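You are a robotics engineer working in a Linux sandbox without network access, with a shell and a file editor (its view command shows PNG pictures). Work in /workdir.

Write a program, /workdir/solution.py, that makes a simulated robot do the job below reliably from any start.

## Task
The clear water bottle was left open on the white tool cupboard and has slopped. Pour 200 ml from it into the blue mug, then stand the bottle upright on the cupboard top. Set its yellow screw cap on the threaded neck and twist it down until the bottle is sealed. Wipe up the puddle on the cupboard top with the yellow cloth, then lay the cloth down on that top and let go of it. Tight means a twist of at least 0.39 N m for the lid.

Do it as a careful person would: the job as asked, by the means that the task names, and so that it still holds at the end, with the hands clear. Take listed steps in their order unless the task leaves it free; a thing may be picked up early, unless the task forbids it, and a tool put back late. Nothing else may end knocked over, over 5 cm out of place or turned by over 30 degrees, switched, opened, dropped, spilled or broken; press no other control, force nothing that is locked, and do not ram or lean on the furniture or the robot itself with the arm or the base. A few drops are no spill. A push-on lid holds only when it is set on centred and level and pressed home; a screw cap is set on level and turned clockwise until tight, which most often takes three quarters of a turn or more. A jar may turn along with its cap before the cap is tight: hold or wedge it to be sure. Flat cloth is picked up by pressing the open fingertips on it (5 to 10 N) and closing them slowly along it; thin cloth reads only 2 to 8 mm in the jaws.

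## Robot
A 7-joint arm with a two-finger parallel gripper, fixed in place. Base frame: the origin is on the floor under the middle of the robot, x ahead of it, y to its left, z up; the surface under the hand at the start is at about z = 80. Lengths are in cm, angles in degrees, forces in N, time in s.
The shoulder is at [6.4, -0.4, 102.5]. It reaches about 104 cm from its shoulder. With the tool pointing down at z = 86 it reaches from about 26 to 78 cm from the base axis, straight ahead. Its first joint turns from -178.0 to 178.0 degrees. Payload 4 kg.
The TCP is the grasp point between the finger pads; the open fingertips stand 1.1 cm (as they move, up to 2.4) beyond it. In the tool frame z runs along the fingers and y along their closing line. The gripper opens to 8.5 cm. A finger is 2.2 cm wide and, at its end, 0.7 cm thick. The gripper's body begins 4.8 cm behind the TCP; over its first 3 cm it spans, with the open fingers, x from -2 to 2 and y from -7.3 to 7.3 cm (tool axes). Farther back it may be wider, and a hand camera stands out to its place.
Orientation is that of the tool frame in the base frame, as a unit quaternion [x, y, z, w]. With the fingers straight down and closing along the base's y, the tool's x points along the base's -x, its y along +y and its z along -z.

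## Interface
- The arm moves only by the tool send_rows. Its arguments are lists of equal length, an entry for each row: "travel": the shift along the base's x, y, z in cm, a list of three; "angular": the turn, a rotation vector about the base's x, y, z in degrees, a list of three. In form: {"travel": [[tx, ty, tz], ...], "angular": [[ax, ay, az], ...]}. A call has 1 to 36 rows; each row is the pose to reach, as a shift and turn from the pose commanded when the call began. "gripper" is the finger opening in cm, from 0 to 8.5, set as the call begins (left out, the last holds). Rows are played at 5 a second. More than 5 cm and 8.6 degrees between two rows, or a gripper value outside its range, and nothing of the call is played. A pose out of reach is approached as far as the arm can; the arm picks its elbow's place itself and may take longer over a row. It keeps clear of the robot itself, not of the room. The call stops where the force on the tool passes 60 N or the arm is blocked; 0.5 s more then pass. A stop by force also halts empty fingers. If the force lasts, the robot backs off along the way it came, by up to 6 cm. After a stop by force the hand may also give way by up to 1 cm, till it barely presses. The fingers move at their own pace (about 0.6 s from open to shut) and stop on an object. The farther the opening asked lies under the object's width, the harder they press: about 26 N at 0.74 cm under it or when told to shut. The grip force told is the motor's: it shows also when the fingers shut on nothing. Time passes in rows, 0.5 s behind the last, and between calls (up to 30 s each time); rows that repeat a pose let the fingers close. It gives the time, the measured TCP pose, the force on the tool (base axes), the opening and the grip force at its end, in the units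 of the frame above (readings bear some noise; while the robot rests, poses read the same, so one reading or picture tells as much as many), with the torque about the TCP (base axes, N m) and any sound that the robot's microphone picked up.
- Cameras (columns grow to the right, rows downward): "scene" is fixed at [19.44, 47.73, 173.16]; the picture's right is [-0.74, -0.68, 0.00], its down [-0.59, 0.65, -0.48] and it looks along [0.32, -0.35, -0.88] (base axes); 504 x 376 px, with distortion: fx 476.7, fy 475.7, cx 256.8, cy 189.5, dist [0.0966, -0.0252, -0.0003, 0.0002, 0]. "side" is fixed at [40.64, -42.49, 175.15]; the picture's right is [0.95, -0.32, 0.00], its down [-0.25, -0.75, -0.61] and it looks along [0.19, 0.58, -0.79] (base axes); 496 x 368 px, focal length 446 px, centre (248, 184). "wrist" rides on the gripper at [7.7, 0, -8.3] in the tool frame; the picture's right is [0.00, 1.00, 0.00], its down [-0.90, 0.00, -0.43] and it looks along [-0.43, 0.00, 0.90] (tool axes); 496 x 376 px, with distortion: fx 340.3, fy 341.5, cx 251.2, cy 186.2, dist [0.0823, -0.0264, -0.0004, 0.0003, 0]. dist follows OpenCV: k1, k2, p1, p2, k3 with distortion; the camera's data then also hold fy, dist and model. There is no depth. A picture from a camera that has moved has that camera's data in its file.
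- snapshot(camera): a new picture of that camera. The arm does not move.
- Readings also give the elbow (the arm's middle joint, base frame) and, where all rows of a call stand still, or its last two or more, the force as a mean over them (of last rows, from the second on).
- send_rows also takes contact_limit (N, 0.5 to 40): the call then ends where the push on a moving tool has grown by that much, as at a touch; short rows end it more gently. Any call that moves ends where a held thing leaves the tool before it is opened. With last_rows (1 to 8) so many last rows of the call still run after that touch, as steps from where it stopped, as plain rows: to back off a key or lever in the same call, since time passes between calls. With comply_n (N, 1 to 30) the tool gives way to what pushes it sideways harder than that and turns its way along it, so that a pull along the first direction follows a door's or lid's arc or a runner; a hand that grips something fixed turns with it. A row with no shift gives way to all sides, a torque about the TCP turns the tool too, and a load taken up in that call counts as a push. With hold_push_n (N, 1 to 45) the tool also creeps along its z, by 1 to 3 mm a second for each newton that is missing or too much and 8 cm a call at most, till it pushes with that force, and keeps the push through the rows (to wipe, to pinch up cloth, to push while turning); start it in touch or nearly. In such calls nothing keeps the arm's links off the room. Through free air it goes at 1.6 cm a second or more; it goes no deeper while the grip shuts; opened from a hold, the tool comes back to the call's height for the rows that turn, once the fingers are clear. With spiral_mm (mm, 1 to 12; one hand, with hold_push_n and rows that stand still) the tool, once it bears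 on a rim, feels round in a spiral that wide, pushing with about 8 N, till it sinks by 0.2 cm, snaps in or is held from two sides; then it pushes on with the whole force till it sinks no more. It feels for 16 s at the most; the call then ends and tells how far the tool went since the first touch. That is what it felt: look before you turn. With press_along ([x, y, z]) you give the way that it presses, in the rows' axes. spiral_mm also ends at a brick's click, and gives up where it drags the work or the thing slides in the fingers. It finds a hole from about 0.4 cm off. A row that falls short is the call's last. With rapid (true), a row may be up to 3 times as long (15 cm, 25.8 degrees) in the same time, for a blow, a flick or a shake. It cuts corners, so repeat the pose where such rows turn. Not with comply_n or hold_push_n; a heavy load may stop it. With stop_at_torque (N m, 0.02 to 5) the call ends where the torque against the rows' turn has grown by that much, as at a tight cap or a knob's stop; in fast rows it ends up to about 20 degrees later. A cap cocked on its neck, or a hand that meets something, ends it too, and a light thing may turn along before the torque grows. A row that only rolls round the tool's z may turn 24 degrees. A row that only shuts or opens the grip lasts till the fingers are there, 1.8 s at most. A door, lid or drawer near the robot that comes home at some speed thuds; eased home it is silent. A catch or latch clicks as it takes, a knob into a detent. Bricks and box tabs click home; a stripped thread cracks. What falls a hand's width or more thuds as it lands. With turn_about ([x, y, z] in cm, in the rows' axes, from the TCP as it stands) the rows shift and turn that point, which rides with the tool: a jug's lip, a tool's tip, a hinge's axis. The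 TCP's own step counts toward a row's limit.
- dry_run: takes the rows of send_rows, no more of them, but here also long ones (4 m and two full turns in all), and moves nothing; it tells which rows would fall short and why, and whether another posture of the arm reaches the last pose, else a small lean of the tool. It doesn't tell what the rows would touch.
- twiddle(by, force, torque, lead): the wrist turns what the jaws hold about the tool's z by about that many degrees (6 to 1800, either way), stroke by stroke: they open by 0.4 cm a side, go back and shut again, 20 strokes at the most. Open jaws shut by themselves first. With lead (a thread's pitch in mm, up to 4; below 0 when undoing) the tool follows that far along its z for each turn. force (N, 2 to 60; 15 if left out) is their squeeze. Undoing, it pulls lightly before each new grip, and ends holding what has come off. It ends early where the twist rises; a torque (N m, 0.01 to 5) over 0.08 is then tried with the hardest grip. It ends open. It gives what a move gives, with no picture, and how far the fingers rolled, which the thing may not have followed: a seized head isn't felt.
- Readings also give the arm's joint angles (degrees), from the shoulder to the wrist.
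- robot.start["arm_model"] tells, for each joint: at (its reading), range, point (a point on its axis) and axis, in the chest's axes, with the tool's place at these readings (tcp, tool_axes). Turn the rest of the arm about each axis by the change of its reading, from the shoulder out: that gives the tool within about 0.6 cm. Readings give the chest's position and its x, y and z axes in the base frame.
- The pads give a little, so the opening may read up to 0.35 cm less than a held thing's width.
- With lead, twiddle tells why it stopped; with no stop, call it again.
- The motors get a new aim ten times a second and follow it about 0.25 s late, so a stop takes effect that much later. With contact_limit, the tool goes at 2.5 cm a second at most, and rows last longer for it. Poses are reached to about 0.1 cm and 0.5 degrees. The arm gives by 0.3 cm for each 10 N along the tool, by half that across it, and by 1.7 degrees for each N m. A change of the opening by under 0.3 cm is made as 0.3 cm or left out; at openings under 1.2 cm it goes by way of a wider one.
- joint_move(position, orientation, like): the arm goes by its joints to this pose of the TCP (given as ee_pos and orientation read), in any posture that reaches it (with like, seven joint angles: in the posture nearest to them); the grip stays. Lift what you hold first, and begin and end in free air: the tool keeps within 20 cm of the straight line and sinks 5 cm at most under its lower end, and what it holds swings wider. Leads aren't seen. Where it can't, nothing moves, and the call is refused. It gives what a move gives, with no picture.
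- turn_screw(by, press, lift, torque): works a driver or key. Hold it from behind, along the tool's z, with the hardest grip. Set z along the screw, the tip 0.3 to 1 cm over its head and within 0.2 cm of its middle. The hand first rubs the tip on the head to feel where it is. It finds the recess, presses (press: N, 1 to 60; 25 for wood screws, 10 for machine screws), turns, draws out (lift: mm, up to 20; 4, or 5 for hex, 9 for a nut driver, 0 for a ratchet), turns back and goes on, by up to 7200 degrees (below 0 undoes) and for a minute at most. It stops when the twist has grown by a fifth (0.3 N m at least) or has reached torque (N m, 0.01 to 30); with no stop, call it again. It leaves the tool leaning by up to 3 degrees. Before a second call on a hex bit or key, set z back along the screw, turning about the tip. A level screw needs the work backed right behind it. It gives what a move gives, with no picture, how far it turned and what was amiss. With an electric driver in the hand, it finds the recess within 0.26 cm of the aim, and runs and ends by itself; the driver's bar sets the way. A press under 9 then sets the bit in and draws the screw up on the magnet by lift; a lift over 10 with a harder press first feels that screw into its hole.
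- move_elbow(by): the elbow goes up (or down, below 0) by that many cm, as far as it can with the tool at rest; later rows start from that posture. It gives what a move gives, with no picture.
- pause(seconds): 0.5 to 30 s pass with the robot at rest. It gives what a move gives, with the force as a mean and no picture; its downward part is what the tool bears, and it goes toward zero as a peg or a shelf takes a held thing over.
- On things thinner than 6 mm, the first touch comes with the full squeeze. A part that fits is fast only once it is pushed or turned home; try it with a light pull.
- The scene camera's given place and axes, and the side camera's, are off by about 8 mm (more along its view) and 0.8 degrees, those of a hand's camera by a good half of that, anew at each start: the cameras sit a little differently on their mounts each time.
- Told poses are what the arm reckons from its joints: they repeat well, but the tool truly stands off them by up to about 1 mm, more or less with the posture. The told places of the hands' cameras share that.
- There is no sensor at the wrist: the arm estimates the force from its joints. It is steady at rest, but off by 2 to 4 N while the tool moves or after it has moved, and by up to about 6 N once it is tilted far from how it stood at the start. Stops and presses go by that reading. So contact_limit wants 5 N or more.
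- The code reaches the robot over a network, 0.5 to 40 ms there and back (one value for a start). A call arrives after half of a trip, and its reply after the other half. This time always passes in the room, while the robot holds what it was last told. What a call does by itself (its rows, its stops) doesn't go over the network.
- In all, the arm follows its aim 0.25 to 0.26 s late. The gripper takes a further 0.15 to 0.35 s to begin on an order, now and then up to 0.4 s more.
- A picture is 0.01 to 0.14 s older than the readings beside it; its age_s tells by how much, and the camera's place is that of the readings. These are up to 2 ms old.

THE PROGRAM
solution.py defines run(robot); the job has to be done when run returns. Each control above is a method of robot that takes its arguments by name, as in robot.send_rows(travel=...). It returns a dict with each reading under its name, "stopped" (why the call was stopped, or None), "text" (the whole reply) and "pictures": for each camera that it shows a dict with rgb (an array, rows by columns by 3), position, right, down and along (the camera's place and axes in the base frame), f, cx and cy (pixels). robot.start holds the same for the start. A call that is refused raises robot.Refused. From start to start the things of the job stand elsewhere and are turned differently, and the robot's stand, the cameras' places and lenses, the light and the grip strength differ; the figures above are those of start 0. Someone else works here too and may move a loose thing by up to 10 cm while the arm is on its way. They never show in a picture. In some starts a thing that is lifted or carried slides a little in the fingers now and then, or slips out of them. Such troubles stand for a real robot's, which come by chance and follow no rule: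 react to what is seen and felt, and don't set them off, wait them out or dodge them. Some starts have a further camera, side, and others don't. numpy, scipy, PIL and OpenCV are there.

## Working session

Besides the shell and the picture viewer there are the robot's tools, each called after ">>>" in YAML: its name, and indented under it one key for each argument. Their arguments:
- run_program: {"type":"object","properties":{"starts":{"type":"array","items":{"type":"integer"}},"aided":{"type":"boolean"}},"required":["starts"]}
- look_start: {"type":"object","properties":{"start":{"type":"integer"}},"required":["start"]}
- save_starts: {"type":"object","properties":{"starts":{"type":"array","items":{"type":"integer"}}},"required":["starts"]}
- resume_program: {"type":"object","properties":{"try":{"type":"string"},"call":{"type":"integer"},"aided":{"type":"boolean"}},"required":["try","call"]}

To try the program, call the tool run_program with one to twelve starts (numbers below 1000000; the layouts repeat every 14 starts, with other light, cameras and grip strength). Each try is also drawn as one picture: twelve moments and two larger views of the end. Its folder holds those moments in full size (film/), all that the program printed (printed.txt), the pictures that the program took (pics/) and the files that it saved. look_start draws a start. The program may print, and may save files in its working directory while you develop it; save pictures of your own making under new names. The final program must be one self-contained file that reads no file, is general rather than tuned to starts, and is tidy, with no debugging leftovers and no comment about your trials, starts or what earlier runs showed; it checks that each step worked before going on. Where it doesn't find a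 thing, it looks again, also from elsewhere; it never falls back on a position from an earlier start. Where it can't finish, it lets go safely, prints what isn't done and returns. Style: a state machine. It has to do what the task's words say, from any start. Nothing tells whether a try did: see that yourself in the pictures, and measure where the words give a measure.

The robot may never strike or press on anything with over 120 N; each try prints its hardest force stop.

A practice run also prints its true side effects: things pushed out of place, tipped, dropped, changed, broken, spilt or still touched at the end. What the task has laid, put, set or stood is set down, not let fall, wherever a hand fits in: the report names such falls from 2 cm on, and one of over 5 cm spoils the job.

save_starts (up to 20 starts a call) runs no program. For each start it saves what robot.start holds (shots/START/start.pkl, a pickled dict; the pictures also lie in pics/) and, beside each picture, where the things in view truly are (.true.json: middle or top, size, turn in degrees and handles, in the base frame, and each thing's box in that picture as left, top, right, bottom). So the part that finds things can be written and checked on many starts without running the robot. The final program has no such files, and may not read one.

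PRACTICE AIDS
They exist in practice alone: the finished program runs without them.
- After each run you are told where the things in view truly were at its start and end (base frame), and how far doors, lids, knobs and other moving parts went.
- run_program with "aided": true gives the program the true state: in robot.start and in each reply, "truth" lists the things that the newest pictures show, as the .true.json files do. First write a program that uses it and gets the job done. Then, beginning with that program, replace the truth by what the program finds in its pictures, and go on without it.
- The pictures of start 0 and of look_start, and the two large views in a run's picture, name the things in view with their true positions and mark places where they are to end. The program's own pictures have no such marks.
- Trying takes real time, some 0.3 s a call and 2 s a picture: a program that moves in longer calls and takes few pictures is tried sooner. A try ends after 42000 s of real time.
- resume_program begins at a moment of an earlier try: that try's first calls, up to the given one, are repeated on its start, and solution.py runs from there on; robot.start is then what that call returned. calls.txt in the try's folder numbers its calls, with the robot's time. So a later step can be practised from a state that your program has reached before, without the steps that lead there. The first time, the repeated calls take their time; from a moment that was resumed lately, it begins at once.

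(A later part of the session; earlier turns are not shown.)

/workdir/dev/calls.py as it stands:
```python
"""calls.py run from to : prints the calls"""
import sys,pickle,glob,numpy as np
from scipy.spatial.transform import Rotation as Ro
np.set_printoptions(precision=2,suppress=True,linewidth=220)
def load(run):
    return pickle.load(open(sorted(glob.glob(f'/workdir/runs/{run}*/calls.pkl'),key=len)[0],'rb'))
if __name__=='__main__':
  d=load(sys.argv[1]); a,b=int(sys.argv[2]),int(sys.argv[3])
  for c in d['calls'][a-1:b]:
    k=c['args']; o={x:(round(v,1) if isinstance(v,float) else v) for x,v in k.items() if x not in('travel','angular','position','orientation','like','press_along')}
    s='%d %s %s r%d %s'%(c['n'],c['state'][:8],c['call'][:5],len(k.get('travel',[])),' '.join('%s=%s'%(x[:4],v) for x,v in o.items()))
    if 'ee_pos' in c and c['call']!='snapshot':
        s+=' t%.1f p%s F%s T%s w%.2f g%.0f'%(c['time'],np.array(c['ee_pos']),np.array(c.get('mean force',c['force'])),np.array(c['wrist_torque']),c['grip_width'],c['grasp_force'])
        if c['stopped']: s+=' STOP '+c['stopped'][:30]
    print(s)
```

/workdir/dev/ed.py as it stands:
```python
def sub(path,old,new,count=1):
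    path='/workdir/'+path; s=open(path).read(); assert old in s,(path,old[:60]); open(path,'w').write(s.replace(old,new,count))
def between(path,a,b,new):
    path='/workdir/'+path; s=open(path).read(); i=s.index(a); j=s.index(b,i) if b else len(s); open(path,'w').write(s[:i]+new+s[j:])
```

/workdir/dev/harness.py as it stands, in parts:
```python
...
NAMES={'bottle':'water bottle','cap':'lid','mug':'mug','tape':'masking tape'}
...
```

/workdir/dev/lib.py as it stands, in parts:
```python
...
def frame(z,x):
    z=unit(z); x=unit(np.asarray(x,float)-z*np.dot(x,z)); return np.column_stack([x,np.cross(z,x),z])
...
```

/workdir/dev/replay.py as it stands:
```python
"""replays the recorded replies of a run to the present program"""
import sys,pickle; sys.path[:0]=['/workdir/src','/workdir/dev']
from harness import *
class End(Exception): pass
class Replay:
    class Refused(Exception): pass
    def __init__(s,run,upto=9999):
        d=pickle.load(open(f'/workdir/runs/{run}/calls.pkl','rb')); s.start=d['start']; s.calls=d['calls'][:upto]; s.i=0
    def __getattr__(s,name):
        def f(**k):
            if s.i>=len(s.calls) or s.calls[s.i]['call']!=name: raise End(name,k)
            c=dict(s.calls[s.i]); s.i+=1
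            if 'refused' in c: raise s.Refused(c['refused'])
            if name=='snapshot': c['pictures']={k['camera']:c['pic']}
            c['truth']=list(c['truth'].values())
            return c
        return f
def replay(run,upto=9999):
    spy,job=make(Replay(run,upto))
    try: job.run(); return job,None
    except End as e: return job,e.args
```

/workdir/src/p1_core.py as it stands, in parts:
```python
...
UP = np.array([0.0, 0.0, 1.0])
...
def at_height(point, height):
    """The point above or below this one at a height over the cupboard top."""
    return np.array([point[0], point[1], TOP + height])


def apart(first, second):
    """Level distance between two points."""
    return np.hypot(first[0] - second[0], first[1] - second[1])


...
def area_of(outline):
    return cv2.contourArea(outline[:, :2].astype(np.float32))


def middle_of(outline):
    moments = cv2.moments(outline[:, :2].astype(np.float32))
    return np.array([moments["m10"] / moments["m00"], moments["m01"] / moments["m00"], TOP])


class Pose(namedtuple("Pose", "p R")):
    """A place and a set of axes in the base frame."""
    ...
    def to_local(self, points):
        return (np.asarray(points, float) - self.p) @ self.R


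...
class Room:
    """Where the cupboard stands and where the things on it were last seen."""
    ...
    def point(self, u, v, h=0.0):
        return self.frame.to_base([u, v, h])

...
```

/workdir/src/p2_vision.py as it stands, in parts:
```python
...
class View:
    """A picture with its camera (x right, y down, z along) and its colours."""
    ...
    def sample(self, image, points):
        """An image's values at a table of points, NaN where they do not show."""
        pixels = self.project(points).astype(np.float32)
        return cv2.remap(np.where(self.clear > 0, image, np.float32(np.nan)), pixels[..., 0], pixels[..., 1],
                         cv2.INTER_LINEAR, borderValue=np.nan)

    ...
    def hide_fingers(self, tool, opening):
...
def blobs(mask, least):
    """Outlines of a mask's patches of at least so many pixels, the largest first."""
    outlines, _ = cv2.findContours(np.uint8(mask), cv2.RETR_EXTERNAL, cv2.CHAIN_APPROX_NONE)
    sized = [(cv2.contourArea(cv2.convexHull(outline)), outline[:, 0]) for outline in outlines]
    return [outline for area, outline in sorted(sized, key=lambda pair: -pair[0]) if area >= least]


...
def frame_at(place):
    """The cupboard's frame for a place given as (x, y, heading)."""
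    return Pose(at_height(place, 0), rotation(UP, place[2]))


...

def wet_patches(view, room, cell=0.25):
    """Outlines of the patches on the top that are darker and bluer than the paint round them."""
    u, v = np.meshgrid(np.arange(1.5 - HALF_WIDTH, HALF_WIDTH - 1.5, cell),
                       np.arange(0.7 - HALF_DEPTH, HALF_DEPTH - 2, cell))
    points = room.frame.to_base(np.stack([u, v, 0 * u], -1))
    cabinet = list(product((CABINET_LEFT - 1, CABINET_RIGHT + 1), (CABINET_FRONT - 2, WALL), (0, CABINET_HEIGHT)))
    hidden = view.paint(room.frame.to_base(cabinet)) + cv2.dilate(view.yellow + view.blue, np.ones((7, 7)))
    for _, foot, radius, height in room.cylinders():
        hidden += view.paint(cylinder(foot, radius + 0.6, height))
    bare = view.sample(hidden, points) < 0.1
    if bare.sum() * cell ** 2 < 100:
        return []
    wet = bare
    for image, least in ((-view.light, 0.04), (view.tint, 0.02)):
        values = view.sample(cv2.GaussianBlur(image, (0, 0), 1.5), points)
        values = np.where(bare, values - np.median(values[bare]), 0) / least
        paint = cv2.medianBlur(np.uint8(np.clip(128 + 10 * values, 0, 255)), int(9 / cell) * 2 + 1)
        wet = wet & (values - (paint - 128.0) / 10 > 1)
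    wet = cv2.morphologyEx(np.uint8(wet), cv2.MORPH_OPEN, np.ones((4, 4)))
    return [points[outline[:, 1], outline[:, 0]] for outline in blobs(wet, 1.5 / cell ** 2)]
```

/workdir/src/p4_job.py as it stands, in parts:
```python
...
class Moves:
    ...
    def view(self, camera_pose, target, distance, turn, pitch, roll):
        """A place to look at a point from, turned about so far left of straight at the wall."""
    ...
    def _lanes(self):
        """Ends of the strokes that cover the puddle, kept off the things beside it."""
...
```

>>> run_program:
  starts: [43,44,49,50,52,55]
  aided: true

```text
start 43: the program crashed; ended at 435 s after 244 calls; force stops 0; side effects: cleaning cloth is still touched; picture: runs/052_start43/film.png
truly, at the start (base frame, cm): water bottle middle [65.7, 32.0, 90.6], turned -65.0 degrees; mug middle [52.6, 42.4, 84.7], turned 0.0 degrees; tool cupboard top top [64.8, 11.0, 80.0], turned -45.0 degrees; microfibre cloth middle [42.5, 23.0, 80.3], its own corners [[58.9, 22.7, 80.5], [43.4, 38.9, 80.3], [27.0, 23.4, 80.4], [42.4, 7.2, 80.3]], 100% lying open
truly, at the end (base frame, cm): water bottle middle [63.2, 29.6, 90.6], turned 115.0 degrees; mug middle [52.6, 42.4, 84.7], turned 0.0 degrees; tool cupboard top top [64.8, 11.0, 80.0], turned -45.0 degrees; microfibre cloth middle [41.3, 21.2, 81.6], its own corners [[44.8, 23.8, 80.3], [37.3, 27.4, 80.5], [35.8, 25.3, 80.9], [40.4, 19.8, 80.1]], 27% lying open; lid middle [63.2, 29.6, 101.0], turned 21.0 degrees; nut middle [71.7, 15.6, 81.6], turned -110.0 degrees; bottom left parts cabinet drawer middle [72.5, 18.2, 84.0], slid to 0.0 (shut 0.0, open 12.5); nut middle [71.7, 15.6, 91.3], turned -110.0 degrees; middle left parts cabinet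 drawer middle [72.5, 18.2, 93.7], slid to 0.0 (shut 0.0, open 12.5); top left parts cabinet drawer middle [72.5, 18.2, 103.4], slid to 0.0 (shut 0.0, open 12.5); washer middle [78.6, 8.8, 81.3], turned -110.0 degrees; bottom second parts cabinet drawer middle [79.4, 11.3, 84.0], slid to 0.0 (shut 0.0, open 12.5); washer middle [78.6, 8.8, 91.0], turned -110.0 degrees; middle second parts cabinet drawer middle [79.4, 11.3, 93.7], slid to 0.0 (shut 0.0, open 12.5); left tool cupboard door middle [35.7, 10.2, 44.1], turned to 0.0 degrees (shut 0.0, open 108.0); top second parts cabinet drawer middle [79.4, 11.3, 103.4], slid to 0.0 (shut 0.0, open 12.5)
truly, parts that move: top left parts cabinet drawer slides from 0 (shut) to 125 (open) mm: 0 at the start, 0 to 0 on the way, 0 at the end; middle left parts cabinet drawer slides from 0 (shut) to 125 (open) mm: 0 at the start, 0 to 0 on the way, 0 at the end; top second parts cabinet drawer slides from 0 (shut) to 125 (open) mm: 0 at the start, 0 to 0 on the way, 0 at the end; middle second parts cabinet drawer slides from 0 (shut) to 125 (open) mm: 0 at the start, 0 to 0 on the way, 0 at the end; top third parts cabinet drawer slides from 0 (shut) to 125 (open) mm: 0 at the start, 0 to 0 on the way, 0 at the end; bottom left parts cabinet drawer slides from 0 (shut) to 125 (open) mm: 0 at the start, 0 to 0 on the way, 0 at the end; middle third parts cabinet drawer slides from 0 (shut) to 125 (open) mm: 0 at the start, 0 to 0 on the way, 0 at the end; bottom second parts cabinet drawer slides from 0 (shut) to 125 (open) mm: 0 at the start, 0 to 0 on the way, 0 at the end
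The mug holds 208 ml.
The cap took a twist of 0.56 N m.
survey / take_bottle / pour / stand_bottle / check_mug / take_bottle / pour / stand_bottle / check_mug / take_cap / set_cap / cap_is_on / thread_cap / tighten_cap / twist_in_corner / check_puddle / take_cloth / wipe / lay_cloth / check_top / take_cloth
Traceback (most recent call last):
  File "/workdir/dev/stage1.py", line 4, in run
    try: job.run()
         ~~~~~~~^^
  File "/workdir/src/p5_job.py", line 40, in run
    state = state()
  File "/workdir/dev/harness.py", line 57, in g
    try: return fn()
                ~~^^
  File "/workdir/src/p5_job.py", line 551, in take_cloth
    arm.press(7, -UP, rows=4, gripper=opening)
    ~~~~~~~~~^^^^^^^^^^^^^^^^^^^^^^^^^^^^^^^^^
  File "/workdir/src/p1_core.py", line 422, in press
    return self.play(path or [self.pose] * rows, hold_push_n=newtons, press_along=along.tolist(), **options)
           ~~~~~~~~~^^^^^^^^^^^^^^^^^^^^^^^^^^^^^^^^^^^^^^^^^^^^^^^^^^^^^^^^^^^^^^^^^^^^^^^^^^^^^^^^^^^^^^^^
  File "/workdir/src/p1_core.py", line 400, in play
    self._note(self.robot.send_rows(
               ~~~~~~~~~~~~~~~~~~~~^
  File "/workdir/dev/harness.py", line 15, in f
    if s.n>600 or time.time()-s.t0>3000: raise RuntimeError('budget')
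                                         ^^^^^^^^^^^^^^^^^^^^^^^^^^^^
RuntimeError: budget

start 44: the program crashed; ended at 453 s after 272 calls; force stops 0; side effects: cleaning cloth is still touched; picture: runs/052_start44/film.png
truly, at the start (base frame, cm): water bottle middle [88.0, 18.0, 90.6], turned 70.0 degrees; mug middle [73.5, 34.3, 84.7], turned -71.0 degrees; tool cupboard top top [86.0, 4.0, 80.0], turned -45.0 degrees; microfibre cloth middle [63.7, 15.9, 80.3], its own corners [[80.1, 15.7, 80.5], [64.6, 31.9, 80.3], [48.2, 16.3, 80.4], [63.6, 0.1, 80.3]], 100% lying open
truly, at the end (base frame, cm): water bottle middle [83.8, 23.2, 90.6], turned -73.0 degrees; mug middle [73.5, 34.3, 84.7], turned -71.0 degrees; tool cupboard top top [86.0, 4.0, 80.0], turned -45.0 degrees; microfibre cloth middle [61.1, 16.0, 81.7], its own corners [[68.0, 15.5, 80.4], [61.3, 20.7, 80.3], [55.5, 19.3, 80.3], [58.9, 9.9, 80.3]], 31% lying open; lid middle [83.8, 23.2, 101.0], turned 116.0 degrees; bottom left parts cabinet drawer middle [93.7, 11.1, 84.0], slid to 0.0 (shut 0.0, open 12.5); middle left parts cabinet drawer middle [93.7, 11.1, 93.7], slid to 0.0 (shut 0.0, open 12.5); top left parts cabinet drawer middle [93.7, 11.1, 103.4], slid to 0.0 (shut 0.0, open 12.5); bottom second parts cabinet drawer middle [100.6, 4.2, 84.0], slid to 0.0 (shut 0.0, open 12.5); middle second parts cabinet drawer middle [100.6, 4.2, 93.7], slid to 0.0 (shut 0.0, open 12.5); left tool cupboard door middle [57.0, 3.1, 44.1], turned to 0.0 degrees (shut 0.0, open 108.0); top second parts cabinet drawer middle [100.6, 4.2, 103.4], slid to 0.0 (shut 0.0, open 12.5)
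truly, parts that move: top left parts cabinet drawer slides from 0 (shut) to 125 (open) mm: 0 at the start, 0 to 0 on the way, 0 at the end; middle left parts cabinet drawer slides from 0 (shut) to 125 (open) mm: 0 at the start, 0 to 0 on the way, 0 at the end; top second parts cabinet drawer slides from 0 (shut) to 125 (open) mm: 0 at the start, 0 to 0 on the way, 0 at the end; middle second parts cabinet drawer slides from 0 (shut) to 125 (open) mm: 0 at the start, 0 to 0 on the way, 0 at the end; bottom left parts cabinet drawer slides from 0 (shut) to 125 (open) mm: 0 at the start, 0 to 0 on the way, 0 at the end; top third parts cabinet drawer slides from 0 (shut) to 125 (open) mm: 0 at the start, 0 to 0 on the way, 0 at the end; bottom second parts cabinet drawer slides from 0 (shut) to 125 (open) mm: 0 at the start, 0 to 0 on the way, 0 at the end; middle third parts cabinet drawer slides from 0 (shut) to 125 (open) mm: 0 at the start, 0 to 0 on the way, 0 at the end
The mug holds 197 ml.
The cap took a twist of 0.71 N m.
survey / take_bottle / pour / stand_bottle / check_mug / take_bottle / pour / stand_bottle / check_mug / take_cap / set_cap / cap_is_on / thread_cap / tighten_cap / twist_in_corner / check_puddle / take_cloth / wipe / lay_cloth
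Traceback (most recent call last):
  File "/workdir/dev/stage1.py", line 4, in run
    try: job.run()
         ~~~~~~~^^
  File "/workdir/src/p5_job.py", line 40, in run
    state = state()
  File "/workdir/dev/harness.py", line 57, in g
    try: return fn()
                ~~^^
  File "/workdir/src/p5_job.py", line 580, in lay_cloth
    arm.move(arm.pose.moved(15 * UP))
    ~~~~~~~~^^^^^^^^^^^^^^^^^^^^^^^^^
  File "/workdir/src/p1_core.py", line 409, in move
    return self.play(through([self.pose, *goals], step), **options)
           ~~~~~~~~~^^^^^^^^^^^^^^^^^^^^^^^^^^^^^^^^^^^^^^^^^^^^^^^
  File "/workdir/src/p1_core.py", line 400, in play
    self._note(self.robot.send_rows(
               ~~~~~~~~~~~~~~~~~~~~^
  File "/workdir/dev/harness.py", line 15, in f
    if s.n>600 or time.time()-s.t0>3000: raise RuntimeError('budget')
                                         ^^^^^^^^^^^^^^^^^^^^^^^^^^^^
RuntimeError: budget

start 49: the program ran to its end; ended at 402 s after 218 calls; force stops 0; side effects: none; picture: runs/052_start49/film.png
truly, at the start (base frame, cm): water bottle middle [63.5, 32.7, 90.6], turned -74.0 degrees; mug middle [47.7, 44.2, 84.7], turned 158.0 degrees; tool cupboard top top [61.2, 14.6, 80.0], turned -45.0 degrees; microfibre cloth middle [39.0, 26.5, 80.3], its own corners [[55.3, 26.3, 80.5], [39.9, 42.5, 80.3], [23.4, 26.9, 80.4], [38.9, 10.7, 80.3]], 100% lying open; top left parts cabinet drawer middle [69.0, 21.7, 103.4], slid to 0.0 (shut 0.0, open 12.5); lid middle [55.2, 14.1, 80.6], turned 135.0 degrees; top second parts cabinet drawer middle [75.9, 14.8, 103.4], slid to 0.0 (shut 0.0, open 12.5)
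truly, at the end (base frame, cm): water bottle middle [56.7, 33.0, 90.6], turned 177.0 degrees; mug middle [47.7, 44.2, 84.7], turned 158.0 degrees; tool cupboard top top [61.2, 14.6, 80.0], turned -45.0 degrees; microfibre cloth middle [38.3, 27.0, 81.6], its own corners [[35.3, 23.8, 80.3], [44.2, 37.4, 80.3], [34.3, 31.1, 80.3], [40.8, 22.3, 80.2]], 38% lying open; top left parts cabinet drawer middle [69.0, 21.7, 103.4], slid to 0.0 (shut 0.0, open 12.5); lid middle [56.7, 33.0, 101.0], turned 13.0 degrees; middle left parts cabinet drawer middle [69.0, 21.7, 93.7], slid to 0.0 (shut 0.0, open 12.5); top second parts cabinet drawer middle [75.9, 14.8, 103.4], slid to 0.0 (shut 0.0, open 12.5); middle second parts cabinet drawer middle [75.9, 14.8, 93.7], slid to 0.0 (shut 0.0, open 12.5); nut middle [68.2, 19.2, 81.6], turned -110.0 degrees; bottom left parts cabinet drawer middle [69.0, 21.7, 84.0], slid to 0.0 (shut 0.0, open 12.5); masking tape middle [69.3, -8.5, 81.2], turned 135.0 degrees; bottom second parts cabinet drawer middle [75.9, 14.8, 84.0], slid to 0.0 (shut 0.0, open 12.5); washer middle [75.0, 12.3, 81.3], turned -110.0 degrees; top third parts cabinet drawer middle [82.7, 8.0, 103.4], slid to 0.0 (shut 0.0, open 12.5); middle third parts cabinet drawer middle [82.7, 8.0, 93.7], slid to 0.0 (shut 0.0, open 12.5)
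truly, parts that move: top left parts cabinet drawer slides from 0 (shut) to 125 (open) mm: 0 at the start, 0 to 0 on the way, 0 at the end; top second parts cabinet drawer slides from 0 (shut) to 125 (open) mm: 0 at the start, 0 to 0 on the way, 0 at the end; middle left parts cabinet drawer slides from 0 (shut) to 125 (open) mm: 0 at the start, 0 to 0 on the way, 0 at the end; middle second parts cabinet drawer slides from 0 (shut) to 125 (open) mm: 0 at the start, 0 to 0 on the way, 0 at the end; top third parts cabinet drawer slides from 0 (shut) to 125 (open) mm: 0 at the start, 0 to 0 on the way, 0 at the end; bottom left parts cabinet drawer slides from 0 (shut) to 125 (open) mm: 0 at the start, 0 to 0 on the way, 0 at the end; middle third parts cabinet drawer slides from 0 (shut) to 125 (open) mm: 0 at the start, 0 to 0 on the way, 0 at the end; bottom second parts cabinet drawer slides from 0 (shut) to 125 (open) mm: 0 at the start, 0 to 0 on the way, 0 at the end
The mug holds 194 ml.
The cap took a twist of 0.51 N m.
The job is done.
survey / take_bottle / pour / stand_bottle / check_mug / take_bottle / pour / stand_bottle / check_mug / take_cap / set_cap / cap_is_on / thread_cap / tighten_cap / twist_in_corner / check_puddle / take_cloth / wipe / lay_cloth / check_top

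start 50: the program ran to its end; ended at 416 s after 239 calls; force stops 0; side effects: none; picture: runs/052_start50/film.png
truly, at the start (base frame, cm): water bottle middle [53.9, 62.9, 90.6], turned 49.0 degrees; mug middle [29.5, 62.6, 84.7], turned 140.0 degrees; tool cupboard top top [63.0, 48.6, 80.0], turned 0.0 degrees; microfibre cloth middle [38.8, 41.3, 80.3], its own corners [[50.6, 52.7, 80.5], [28.2, 53.2, 80.3], [27.5, 30.6, 80.4], [49.9, 30.1, 80.3]], 100% lying open
truly, at the end (base frame, cm): water bottle middle [48.3, 60.7, 90.6], turned -141.0 degrees; mug middle [29.5, 62.6, 84.7], turned 140.0 degrees; tool cupboard top top [63.0, 48.6, 80.0], turned 0.0 degrees; microfibre cloth middle [37.8, 38.4, 81.9], its own corners [[42.8, 43.9, 80.4], [35.6, 41.4, 80.3], [28.1, 34.5, 80.3], [42.4, 31.3, 80.5]], 34% lying open; masking tape middle [85.0, 38.0, 81.2], turned 180.0 degrees; top left parts cabinet drawer middle [63.5, 59.1, 103.4], slid to 0.0 (shut 0.0, open 12.5); middle left parts cabinet drawer middle [63.5, 59.1, 93.7], slid to 0.0 (shut 0.0, open 12.5); top second parts cabinet drawer middle [73.2, 59.1, 103.4], slid to 0.0 (shut 0.0, open 12.5); middle second parts cabinet drawer middle [73.2, 59.1, 93.7], slid to 0.0 (shut 0.0, open 12.5); nut middle [64.7, 56.7, 81.6], turned -65.0 degrees; lid middle [48.3, 60.7, 101.0], turned 128.0 degrees; bottom left parts cabinet drawer middle [63.5, 59.1, 84.0], slid to 0.0 (shut 0.0, open 12.5); top third parts cabinet drawer middle [82.9, 59.1, 103.4], slid to 0.0 (shut 0.0, open 12.5); washer middle [74.4, 56.7, 81.3], turned -65.0 degrees; bottom second parts cabinet drawer middle [73.2, 59.1, 84.0], slid to 0.0 (shut 0.0, open 12.5); middle third parts cabinet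 drawer middle [82.9, 59.1, 93.7], slid to 0.0 (shut 0.0, open 12.5)
truly, parts that move: top left parts cabinet drawer slides from 0 (shut) to 125 (open) mm: 0 at the start, 0 to 0 on the way, 0 at the end; middle left parts cabinet drawer slides from 0 (shut) to 125 (open) mm: 0 at the start, 0 to 0 on the way, 0 at the end; top second parts cabinet drawer slides from 0 (shut) to 125 (open) mm: 0 at the start, 0 to 0 on the way, 0 at the end; middle second parts cabinet drawer slides from 0 (shut) to 125 (open) mm: 0 at the start, 0 to 0 on the way, 0 at the end; bottom left parts cabinet drawer slides from 0 (shut) to 125 (open) mm: 0 at the start, 0 to 0 on the way, 0 at the end; top third parts cabinet drawer slides from 0 (shut) to 125 (open) mm: 0 at the start, 0 to 0 on the way, 0 at the end; bottom second parts cabinet drawer slides from 0 (shut) to 125 (open) mm: 0 at the start, 0 to 0 on the way, 0 at the end; middle third parts cabinet drawer slides from 0 (shut) to 125 (open) mm: 0 at the start, 0 to 0 on the way, 0 at the end
The mug holds 200 ml.
The cap took a twist of 0.67 N m.
The job is done.
survey / take_bottle / pour / stand_bottle / check_mug / take_bottle / pour / stand_bottle / check_mug / take_cap / set_cap / cap_is_on / thread_cap / tighten_cap / twist_in_corner / check_puddle / take_cloth / wipe / lay_cloth / check_top

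start 52: the program ran to its end; ended at 385 s after 214 calls; force stops 0; side effects: none; picture: runs/052_start52/film.png
truly, at the start (base frame, cm): water bottle middle [61.9, 24.9, 90.6], turned 119.0 degrees; mug middle [49.4, 40.4, 84.7], turned -30.0 degrees; tool cupboard top top [61.2, 7.5, 80.0], turned -45.0 degrees; microfibre cloth middle [39.0, 19.4, 80.3], its own corners [[55.3, 19.2, 80.5], [39.9, 35.4, 80.3], [23.4, 19.9, 80.4], [38.9, 3.7, 80.3]], 100% lying open; top left parts cabinet drawer middle [69.0, 14.6, 103.4], slid to 0.0 (shut 0.0, open 12.5); lid middle [55.2, 7.1, 80.6], turned 135.0 degrees; top second parts cabinet drawer middle [75.9, 7.8, 103.4], slid to 0.0 (shut 0.0, open 12.5); nut middle [68.2, 12.1, 91.3], turned -110.0 degrees; middle left parts cabinet drawer middle [69.0, 14.6, 93.7], slid to 0.0 (shut 0.0, open 12.5)
truly, at the end (base frame, cm): water bottle middle [53.2, 25.7, 90.6], turned -83.0 degrees; mug middle [49.4, 40.4, 84.7], turned -30.0 degrees; tool cupboard top top [61.2, 7.5, 80.0], turned -45.0 degrees; microfibre cloth middle [37.0, 18.1, 82.2], its own corners [[42.1, 20.5, 80.3], [37.1, 25.1, 80.4], [35.1, 23.5, 80.4], [36.2, 12.7, 80.2]], 23% lying open; lid middle [53.2, 25.7, 101.0], turned 2.0 degrees; top left parts cabinet drawer middle [69.0, 14.6, 103.4], slid to 0.0 (shut 0.0, open 12.5); middle left parts cabinet drawer middle [69.0, 14.6, 93.7], slid to 0.0 (shut 0.0, open 12.5); top second parts cabinet drawer middle [75.9, 7.8, 103.4], slid to 0.0 (shut 0.0, open 12.5); washer middle [75.0, 5.2, 91.0], turned -110.0 degrees; middle second parts cabinet drawer middle [75.9, 7.8, 93.7], slid to 0.0 (shut 0.0, open 12.5); bottom left parts cabinet drawer middle [69.0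, 14.6, 84.0], slid to 0.0 (shut 0.0, open 12.5); nut middle [68.2, 12.1, 81.6], turned -110.0 degrees; bottom second parts cabinet drawer middle [75.9, 7.8, 84.0], slid to 0.0 (shut 0.0, open 12.5); washer middle [75.0, 5.2, 81.3], turned -110.0 degrees; masking tape middle [69.3, -15.6, 81.2], turned 135.0 degrees; top third parts cabinet drawer middle [82.7, 0.9, 103.4], slid to 0.0 (shut 0.0, open 12.5)
truly, parts that move: top left parts cabinet drawer slides from 0 (shut) to 125 (open) mm: 0 at the start, 0 to 0 on the way, 0 at the end; top second parts cabinet drawer slides from 0 (shut) to 125 (open) mm: 0 at the start, 0 to 0 on the way, 0 at the end; middle left parts cabinet drawer slides from 0 (shut) to 125 (open) mm: 0 at the start, 0 to 0 on the way, 0 at the end; middle second parts cabinet drawer slides from 0 (shut) to 125 (open) mm: 0 at the start, 0 to 0 on the way, 0 at the end; top third parts cabinet drawer slides from 0 (shut) to 125 (open) mm: 0 at the start, 0 to 0 on the way, 0 at the end; bottom left parts cabinet drawer slides from 0 (shut) to 125 (open) mm: 0 at the start, 0 to 0 on the way, 0 at the end; middle third parts cabinet drawer slides from 0 (shut) to 125 (open) mm: 0 at the start, 0 to 0 on the way, 0 at the end; bottom second parts cabinet drawer slides from 0 (shut) to 125 (open) mm: 0 at the start, 0 to 0 on the way, 0 at the end
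The mug holds 202 ml.
The cap took a twist of 0.47 N m.
The job is done.
survey / take_bottle / pour / stand_bottle / check_mug / take_bottle / pour / stand_bottle / check_mug / take_cap / set_cap / cap_is_on / thread_cap / tighten_cap / twist_in_corner / check_puddle / take_cloth / wipe / lay_cloth / check_top

start 55: the program crashed; ended at 474 s after 272 calls; force stops 0; side effects: cleaning cloth is still touched; picture: runs/052_start55/film.png
truly, at the start (base frame, cm): water bottle middle [63.3, 32.6, 90.6], turned -7.0 degrees; mug middle [50.0, 43.0, 84.7], turned 149.0 degrees; tool cupboard top top [64.8, 11.0, 80.0], turned -45.0 degrees; microfibre cloth middle [42.5, 23.0, 80.3], its own corners [[58.9, 22.7, 80.5], [43.4, 38.9, 80.3], [27.0, 23.4, 80.4], [42.4, 7.2, 80.3]], 100% lying open
truly, at the end (base frame, cm): water bottle middle [63.1, 29.3, 90.6], turned -170.0 degrees; mug middle [50.0, 43.0, 84.7], turned 149.0 degrees; tool cupboard top top [64.8, 11.0, 80.0], turned -45.0 degrees; microfibre cloth middle [52.4, 2.8, 81.2], its own corners [[64.4, 1.3, 80.3], [43.3, 7.4, 80.4], [41.9, 5.3, 81.4], [50.6, 1.3, 80.4]], 36% lying open; masking tape middle [72.8, -12.0, 81.2], turned 135.0 degrees; bottom left parts cabinet drawer middle [72.5, 18.2, 84.0], slid to 0.0 (shut 0.0, open 12.5); washer middle [78.6, 8.8, 81.3], turned -110.0 degrees; washer middle [78.6, 8.8, 91.0], turned -110.0 degrees; middle left parts cabinet drawer middle [72.5, 18.2, 93.7], slid to 0.0 (shut 0.0, open 12.5); bottom second parts cabinet drawer middle [79.4, 11.3, 84.0], slid to 0.0 (shut 0.0, open 12.5); middle second parts cabinet drawer middle [79.4, 11.3, 93.7], slid to 0.0 (shut 0.0, open 12.5); washer middle [80.8, 14.4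, 91.0], turned -135.0 degrees; wing nut middle [85.4, 1.9, 82.1], turned -110.0 degrees; top left parts cabinet drawer middle [72.5, 18.2, 103.4], slid to 0.0 (shut 0.0, open 12.5); bottom third parts cabinet drawer middle [86.2, 4.4, 84.0], slid to 0.0 (shut 0.0, open 12.5); top second parts cabinet drawer middle [79.4, 11.3, 103.4], slid to 0.0 (shut 0.0, open 12.5)
truly, parts that move: top left parts cabinet drawer slides from 0 (shut) to 125 (open) mm: 0 at the start, 0 to 0 on the way, 0 at the end; middle left parts cabinet drawer slides from 0 (shut) to 125 (open) mm: 0 at the start, 0 to 0 on the way, 0 at the end; top second parts cabinet drawer slides from 0 (shut) to 125 (open) mm: 0 at the start, 0 to 0 on the way, 0 at the end; middle second parts cabinet drawer slides from 0 (shut) to 125 (open) mm: 0 at the start, 0 to 0 on the way, 0 at the end; top third parts cabinet drawer slides from 0 (shut) to 125 (open) mm: 0 at the start, 0 to 0 on the way, 0 at the end; bottom left parts cabinet drawer slides from 0 (shut) to 125 (open) mm: 0 at the start, 0 to 0 on the way, 0 at the end; middle third parts cabinet drawer slides from 0 (shut) to 125 (open) mm: 0 at the start, 0 to 0 on the way, 0 at the end; bottom second parts cabinet drawer slides from 0 (shut) to 125 (open) mm: 0 at the start, 0 to 0 on the way, 0 at the end
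The mug holds 208 ml.
The cap took a twist of 0.44 N m.
survey / take_bottle / pour / stand_bottle / check_mug / take_bottle / pour / stand_bottle / check_mug / take_bottle / pour / stand_bottle / check_mug / take_cap / set_cap / cap_is_on / thread_cap / tighten_cap / twist_in_corner / check_puddle / take_cloth / wipe
Traceback (most recent call last):
  File "/workdir/dev/stage1.py", line 4, in run
    try: job.run()
         ~~~~~~~^^
  File "/workdir/src/p5_job.py", line 40, in run
    state = state()
  File "/workdir/dev/harness.py", line 57, in g
    try: return fn()
                ~~^^
  File "/workdir/src/p5_job.py", line 571, in wipe
    arm.move(arm.pose.raised_to(lifted.height), lifted, step=2.0)
    ~~~~~~~~^^^^^^^^^^^^^^^^^^^^^^^^^^^^^^^^^^^^^^^^^^^^^^^^^^^^^
  File "/workdir/src/p1_core.py", line 409, in move
    return self.play(through([self.pose, *goals], step), **options)
           ~~~~~~~~~^^^^^^^^^^^^^^^^^^^^^^^^^^^^^^^^^^^^^^^^^^^^^^^
  File "/workdir/src/p1_core.py", line 400, in play
    self._note(self.robot.send_rows(
               ~~~~~~~~~~~~~~~~~~~~^
  File "/workdir/dev/harness.py", line 15, in f
    if s.n>600 or time.time()-s.t0>3000: raise RuntimeError('budget')
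                                         ^^^^^^^^^^^^^^^^^^^^^^^^^^^^
RuntimeError: budget
```

```bash
cd /workdir; sed -i "s/if s.n>600 or time.time()-s.t0>3000:/if s.n>900:/" dev/harness.py; for s in 43 44 49 50 52 55; do echo == $s; grep -E "flow|check_mug|set_cap|thread_cap|twist|!|check_top" runs/052_start$s/log.txt | sed -E 's/(mug|tape|cap|bottle) [0-9]\.[0-9]+ ?//g; s/cpu=[0-9]+ \|//' | tr '\n' ';' | cut -c1-900; echo; done; cat dev/pics.py; python3 - <<'E'
import sys; sys.path[:0]=['/workdir/dev','/workdir/src']
from calls import load
print([(c['n'],c['state']) for c in load('052_start43')['calls'] if c['call']=='snapshot'][-8:])
E
```

```text
== 43
   flow poured 175 fill 320;check_mug #55-60 t=78  ML 179 left 146;   flow poured 22 fill 130;check_mug #101-107 t=144  ML 208 left 108;set_cap #116-127 t=182  REL -166.0 lid z 101.3;thread_cap #131-162 t=244  REL 77.0 lid z 101.0;   twist 0.56 squeeze 28;twist_in_corner #170-192 t=316  REL 94.0 lid z 101.0;check_top #232-236 t=417  REL 94.0 lid z 101.0;

== 44
   flow poured 176 fill 327;check_mug #52-61 t=95  ML 170 left 151;   flow poured 30 fill 134;check_mug #117-121 t=172  ML 197 left 104;set_cap #130-141 t=204  REL -89.0 lid z 101.3;thread_cap #145-206 t=303  REL 155.0 lid z 101.0;   twist 0.71 squeeze 41;twist_in_corner #215-234 t=362  REL 171.0 lid z 101.0;

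== 49
   flow poured 174 fill 356;check_mug #44-50 t=78  ML 152 left 181;   flow poured 46 fill 180;check_mug #87-91 t=138  ML 194 left 134;set_cap #101-113 t=178  REL -95.0 lid z 101.3;thread_cap #117-147 t=241  REL 149.0 lid z 101.0;   twist 0.51 squeeze 32;twist_in_corner #156-173 t=299  REL 164.0 lid z 101.0;check_top #214-218 t=402  REL 164.0 lid z 101.0;

== 50
   flow poured 175 fill 365;check_mug #47-52 t=73  ML 185 left 190;   flow poured 15 fill 189;check_mug #84-87 t=119  ML 200 left 174;set_cap #96-106 t=150  REL -173.0 lid z 101.3;thread_cap #110-158 t=234  REL 72.0 lid z 101.0;   twist 0.67 squeeze 36;twist_in_corner #167-195 t=311  REL 91.0 lid z 101.0;check_top #235-239 t=416  REL 91.0 lid z 101.0;

== 52
   flow poured 175 fill 342;check_mug #48-53 t=75  ML 170 left 166;   flow poured 30 fill 163;check_mug #87-90 t=122  ML 202 left 132;set_cap #101-111 t=156  REL 15.0 lid z 101.3;thread_cap #115-144 t=220  REL -100.0 lid z 101.0;   twist 0.47 squeeze 30;twist_in_corner #153-170 t=278  REL -85.0 lid z 101.0;check_top #210-214 t=385  REL -85.0 lid z 101.0;

== 55
   flow poured 175 fill 319;check_mug #53-61 t=88  ML 182 left 143;   flow poured 19 fill 141;check_mug #96-104 t=150  ML 190 left 122;   flow poured 10 fill 111;check_mug #146-152 t=218  ML 208 left 101;set_cap #161-172 t=258  REL -90.0 lid z 101.4;thread_cap #176-208 t=324  REL 154.0 lid z 101.0;   twist 0.44 squeeze 29;twist_in_corner #216-238 t=394  REL 170.0 lid z 101.0;

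"""pics.py run name scale cols n n n : montage of the snapshots at these calls"""
import sys,cv2,numpy as np
from calls import load
d=load(sys.argv[1]); sc=float(sys.argv[3]); cols=int(sys.argv[4]); ims=[]
for n in map(int,sys.argv[5:]):
    c=d['calls'][n-1]; im=np.ascontiguousarray(np.asarray(c['pic']['rgb'])[...,::-1]); im=cv2.resize(im,(int(496*sc),int(376*sc)),interpolation=cv2.INTER_CUBIC)
    cv2.putText(im,str(n),(4,16),0,0.55,(0,0,255),2); ims.append(im)
while len(ims)%cols: ims.append(ims[0]*0)
cv2.imwrite('/workdir/view/%s.png'%sys.argv[2],np.vstack([np.hstack(ims[i:i+cols]) for i in range(0,len(ims),cols)]))
[(164, 'tighten_cap'), (192, 'twist_in_corner'), (195, 'check_puddle'), (197, 'take_cloth'), (210, 'take_cloth'), (234, 'check_top'), (236, 'check_top'), (238, 'take_cloth')]
```

```bash
cd /workdir; python3 dev/pics.py 052_start43 a 1.0 2 195 236; python3 - <<'E'
import sys; sys.path[:0]=['/workdir/dev','/workdir/src']
from replay import *
job,e=replay('052_start43',237)
r=job.room; print(r.frame.to_local(r.outlines['puddle']).min(0),r.frame.to_local(r.outlines['puddle']).max(0),area_of(r.outlines['puddle']))
job,e=replay('052_start43',212)
r=job.room; print(r.frame.to_local(r.outlines['puddle']).min(0),r.frame.to_local(r.outlines['puddle']).max(0),area_of(r.outlines['puddle']), r.frame.to_local(job.moves._lanes()))
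E
```

```text
The mug holds 208 ml.
The cap took a twist of 0.56 N m.
[-2.5 -7.3  0. ] [24.    1.45  0.  ] 92.28123314905753
The mug holds 208 ml.
The cap took a twist of 0.56 N m.
[  2.29 -14.14   0.  ] [11.05 -7.61  0.  ] 43.906249305253894 [[ -1.21 -13.54   0.  ]
 [ 10.79 -13.54   0.  ]
 [ 10.29 -11.76   0.  ]
 [ -1.21 -11.76   0.  ]
 [ -1.21  -9.99   0.  ]
 [ 10.29  -9.99   0.  ]
 [ 10.29  -8.21   0.  ]
 [ -1.21  -8.21   0.  ]]
```

View /workdir/view/a.png

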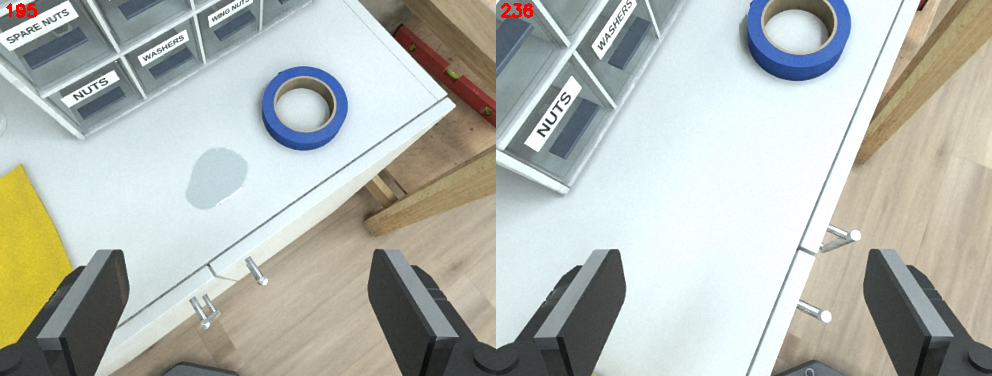

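```bash
cd /workdir; cat > dev/t_pud2.py <<'E'
import sys,glob,os,pickle; sys.path[:0]=['/workdir/dev','/workdir/src']
from harness import *; from calls import load
import p3_eyes
# collects (picture, camera, room) for each picture, with the places from the truth
out=[]
for d in sorted(glob.glob('runs/039*')+glob.glob('runs/042*')+glob.glob('runs/049*')+glob.glob('runs/05[2-9]*')):
    if not os.path.exists(d+'/calls.pkl'): continue
    cs=load(os.path.basename(d))['calls']; wiped=False
    for c in cs:
        if c['state']=='wipe': wiped=True
        if c['call']!='snapshot' or c['args']['camera']!='wrist' or c['state'] not in('survey','check_mug','check_puddle','check_top','take_cloth','take_cap','take_bottle','thread_cap','tighten_cap','set_cap','cap_is_on','stand_bottle'): continue
        t=c['truth']
        if 'tool cupboard top' not in t: continue
        top=t['tool cupboard top']; room=Room(); cen=top.get('top',top.get('centre')); room.frame=frame_at([cen[0],cen[1],top['yaw']-(0)])
        room.places={k:at_height(t[v]['centre'],0) for k,v in NAMES.items() if v in t}
        room.places.setdefault('tape',room.point(22.1,-10.6))
        p,q,w=c['ee']; view=View(c['pic']); view.hide_fingers(Pose(np.array(p),Rotation.from_quat(q).as_matrix()),w)
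        for o in wet_patches(view,room):
            l=room.frame.to_local(o); m=room.frame.to_local(middle_of(o))
            true=not wiped and apart(m,[7,-10.8])<4
            # step across the outline
            pts=o; n=np.roll(pts,-2,0)-np.roll(pts,2,0); n=np.cross(n,UP); n/=np.maximum(np.linalg.norm(n,axis=1,keepdims=True),1e-6)
            n*=np.sign(((pts-middle_of(o))*n).sum())
            light=cv2.GaussianBlur(view.light,(0,0),0.8)
            s=view.sample(light,np.stack([pts+0.6*n,pts-0.3*n]))
            step=s[0]-s[1]
            print(os.path.basename(d),c['n'],c['state'],'TRUE' if true else 'false','area %.0f'%area_of(o),np.round(m[:2]),'step q25 %.3f med %.3f q75 %.3f'%tuple(np.nanpercentile(step,[25,50,75])))
E
python3 dev/t_pud2.py > view/pud.txt 2>&1; grep -c TRUE view/pud.txt; grep false view/pud.txt | sort -k14 -n -r | awk '{print}' | head -30; echo; grep TRUE view/pud.txt | sed -E 's/\[.*\]//' | sort -k11 -n | head -14; tail -3 view/pud.txt
```

```text
92
052_start55 9 survey false area 2 [-28.  10.] step q25 -0.064 med 0.010 q75 0.020
052_start55 9 survey false area 1 [-30.   8.] step q25 -0.038 med -0.008 q75 0.000
052_start55 256 take_cloth false area 11 [-28.  10.] step q25 -0.186 med 0.011 q75 0.022
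052_start55 2 survey false area 2 [-28.   9.] step q25 -0.041 med 0.006 q75 0.024
052_start55 159 take_cap false area 3 [-2.  0.] step q25 0.011 med 0.031 q75 0.047
052_start50 213 take_cloth false area 5 [-29.   9.] step q25 -0.224 med 0.006 q75 0.019
052_start49 192 take_cloth false area 7 [-26.   9.] step q25 -0.165 med -0.001 q75 0.016
052_start43 238 take_cloth false area 28 [-8.  8.] step q25 -0.161 med 0.011 q75 0.061
052_start43 236 check_top false area 94 [14. -1.] step q25 -0.013 med -0.002 q75 0.008
052_start43 236 check_top false area 3 [-9.  6.] step q25 -0.040 med 0.006 q75 0.021
052_start43 236 check_top false area 2 [-8.  3.] step q25 -0.002 med 0.000 q75 0.005
052_start43 164 tighten_cap false area 2 [-28.   9.] step q25 -0.094 med -0.004 q75 0.007
052_start43 111 take_cap false area 12 [3. 1.] step q25 -0.718 med -0.063 q75 -0.020
049_start9 9 survey false area 2 [-26.   6.] step q25 -0.165 med 0.011 q75 0.032
049_start5 243 take_cloth false area 11 [-34.  10.] step q25 -0.052 med 0.001 q75 0.017
049_start20 72 check_mug false area 4 [-32.  15.] step q25 -0.038 med 0.044 q75 0.441
049_start20 70 check_mug false area 5 [-31.  16.] step q25 -0.037 med 0.091 q75 0.393
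049_start20 191 check_mug false area 5 [-32.  15.] step q25 -0.052 med 0.048 q75 0.445
049_start20 189 check_mug false area 6 [-31.  16.] step q25 -0.045 med 0.144 q75 0.487
049_start20 134 check_mug false area 4 [-32.  15.] step q25 -0.072 med 0.047 q75 0.481
049_start20 132 check_mug false area 6 [-31.  16.] step q25 -0.071 med 0.075 q75 0.480
042_start31 2 survey false area 3 [-30.   8.] step q25 -0.140 med 0.011 q75 0.029
042_start31 197 take_cloth false area 9 [-30.   8.] step q25 -0.020 med 0.013 q75 0.021
042_start31 111 take_cap false area 4 [-2.  1.] step q25 0.029 med 0.036 q75 0.082
042_start26 2 survey false area 2 [-33.   7.] step q25 -0.155 med -0.020 q75 0.029
042_start26 181 take_cloth false area 11 [-32.   8.] step q25 -0.290 med 0.012 q75 0.017
042_start22 186 take_cloth false area 15 [-29.   9.] step q25 -0.347 med 0.012 q75 0.020
042_start22 147 thread_cap false area 4 [-29.   9.] step q25 -0.268 med -0.011 q75 0.041
042_start22 115 set_cap false area 4 [-27.  12.] step q25 -0.273 med -0.014 q75 0.015
042_start20 71 check_mug false area 6 [-32.  15.] step q25 -0.037 med 0.177 q75 0.487

052_start55 208 thread_cap TRUE area 7  step q25 0.003 med 0.009 q75 0.019
049_start9 240 thread_cap TRUE area 12  step q25 0.005 med 0.013 q75 0.026
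049_start20 232 thread_cap TRUE area 3  step q25 0.003 med 0.014 q75 0.016
049_start4 203 thread_cap TRUE area 9  step q25 0.008 med 0.015 q75 0.020
039_start6 70 take_cap TRUE area 2  step q25 0.016 med 0.019 q75 0.129
042_start9 177 take_cap TRUE area 4  step q25 0.017 med 0.021 q75 0.112
042_start9 233 take_cap TRUE area 5  step q25 0.018 med 0.021 q75 0.106
042_start9 289 take_cap TRUE area 4  step q25 0.015 med 0.022 q75 0.117
049_start20 201 take_cap TRUE area 8  step q25 0.017 med 0.022 q75 0.129
042_start9 148 take_cap TRUE area 4  step q25 0.014 med 0.024 q75 0.087
052_start50 91 take_cap TRUE area 3  step q25 0.025 med 0.031 q75 0.116
049_start20 226 thread_cap TRUE area 17  step q25 0.009 med 0.032 q75 0.090
052_start44 128 take_cap TRUE area 2  step q25 0.022 med 0.036 q75 0.126
042_start9 286 take_cap TRUE area 11  step q25 0.002 med 0.055 q75 0.094
052_start55 208 thread_cap TRUE area 7 [ 10. -12.] step q25 0.003 med 0.009 q75 0.019
052_start55 241 check_puddle TRUE area 45 [  7. -11.] step q25 0.105 med 0.118 q75 0.127
052_start55 256 take_cloth false area 11 [-28.  10.] step q25 -0.186 med 0.011 q75 0.022
```

```bash
cd /workdir; sed -E 's/\[.*\]//' view/pud.txt > view/p2.txt; echo false by q25; grep false view/p2.txt | sort -k9 -g -r | head -6; echo true, good views; grep TRUE view/p2.txt | grep -E "survey|check_puddle" | sort -k9 -g | awk 'NR<=6{print} END{print NR, $0}'
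```

```text
false by q25
042_start31 111 take_cap false area 4  step q25 0.029 med 0.036 q75 0.082
039_start6 154 take_cloth false area 2  step q25 0.024 med 0.040 q75 0.060
052_start55 159 take_cap false area 3  step q25 0.011 med 0.031 q75 0.047
052_start43 236 check_top false area 2  step q25 -0.002 med 0.000 q75 0.005
052_start43 236 check_top false area 94  step q25 -0.013 med -0.002 q75 0.008
042_start31 197 take_cloth false area 9  step q25 -0.020 med 0.013 q75 0.021
true, good views
039_start3 4 survey TRUE area 8  step q25 0.002 med 0.085 q75 0.124
052_start52 4 survey TRUE area 34  step q25 0.012 med 0.105 q75 0.133
052_start50 6 survey TRUE area 2  step q25 0.021 med 0.121 q75 0.132
039_start6 6 survey TRUE area 36  step q25 0.023 med 0.122 q75 0.131
039_start6 2 survey TRUE area 36  step q25 0.032 med 0.110 q75 0.133
039_start3 6 survey TRUE area 2  step q25 0.051 med 0.127 q75 0.134
49 042_start22 2 survey TRUE area 22  step q25 0.120 med 0.128 q75 0.138
```

```bash
cd /workdir; python3 - <<'E'
import sys; sys.path.insert(0,'dev')
from ed import *
sub('src/p2_vision.py','"""Outlines of the patches on the top that are darker and bluer than the paint round them."""','"""Outlines of the crisp patches on the top that are darker and bluer than the paint round them."""')
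sub('src/p2_vision.py','''    return [points[outline[:, 1], outline[:, 0]] for outline in blobs(wet, 1.5 / cell ** 2)]''','''    patches = [points[outline[:, 1], outline[:, 0]] for outline in blobs(wet, 1.5 / cell ** 2)]
    return [patch for patch in patches if has_crisp_edge(view, patch)]''')
sub('src/p2_vision.py','''def wet_patches(''','''def has_crisp_edge(view, outline):
    """Whether the light steps up across most of an outline on the top; a shadow fades out instead."""
    across = np.cross(np.roll(outline, -2, axis=0) - np.roll(outline, 2, axis=0), UP)
    across *= np.sign(((outline - middle_of(outline)) * across).sum())
    across /= np.maximum(np.linalg.norm(across, axis=1, keepdims=True), 1e-6)
    outer, inner = view.sample(cv2.GaussianBlur(view.light, (0, 0), 0.8),
                               np.stack([outline + 0.6 * across, outline - 0.3 * across]))
    return np.mean(outer - inner > 0.05) > 0.65


def wet_patches(''')
E
python3 dev/t_pud2.py > view/pud.txt 2>&1; grep -c TRUE view/pud.txt; grep false view/pud.txt; grep TRUE view/pud.txt | grep -E "survey|check_puddle" | awk '{print $1,$3,$6}' | tr '\n' ';' | sed 's/_start/s/g; s/survey/S/g; s/check_puddle/C/g'
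```

```text
55
039s0 S 41;039s2 S 45;039s3 S 41;039s3 S 37;039s6 S 36;039s6 S 46;042s11 S 44;042s11 S 46;042s11 C 45;042s20 S 43;042s22 S 22;042s22 S 43;042s22 C 42;042s26 S 44;042s26 C 44;042s31 S 45;042s31 S 39;042s31 C 45;042s9 S 44;049s20 S 44;049s20 C 43;049s4 S 43;049s4 C 42;049s5 S 43;049s5 C 44;049s9 S 44;049s9 C 45;052s43 S 44;052s43 C 43;052s44 S 41;052s44 C 42;052s49 S 43;052s49 C 42;052s50 S 44;052s50 C 43;052s52 S 23;052s52 S 34;052s52 C 46;052s55 S 46;052s55 C 45;
```

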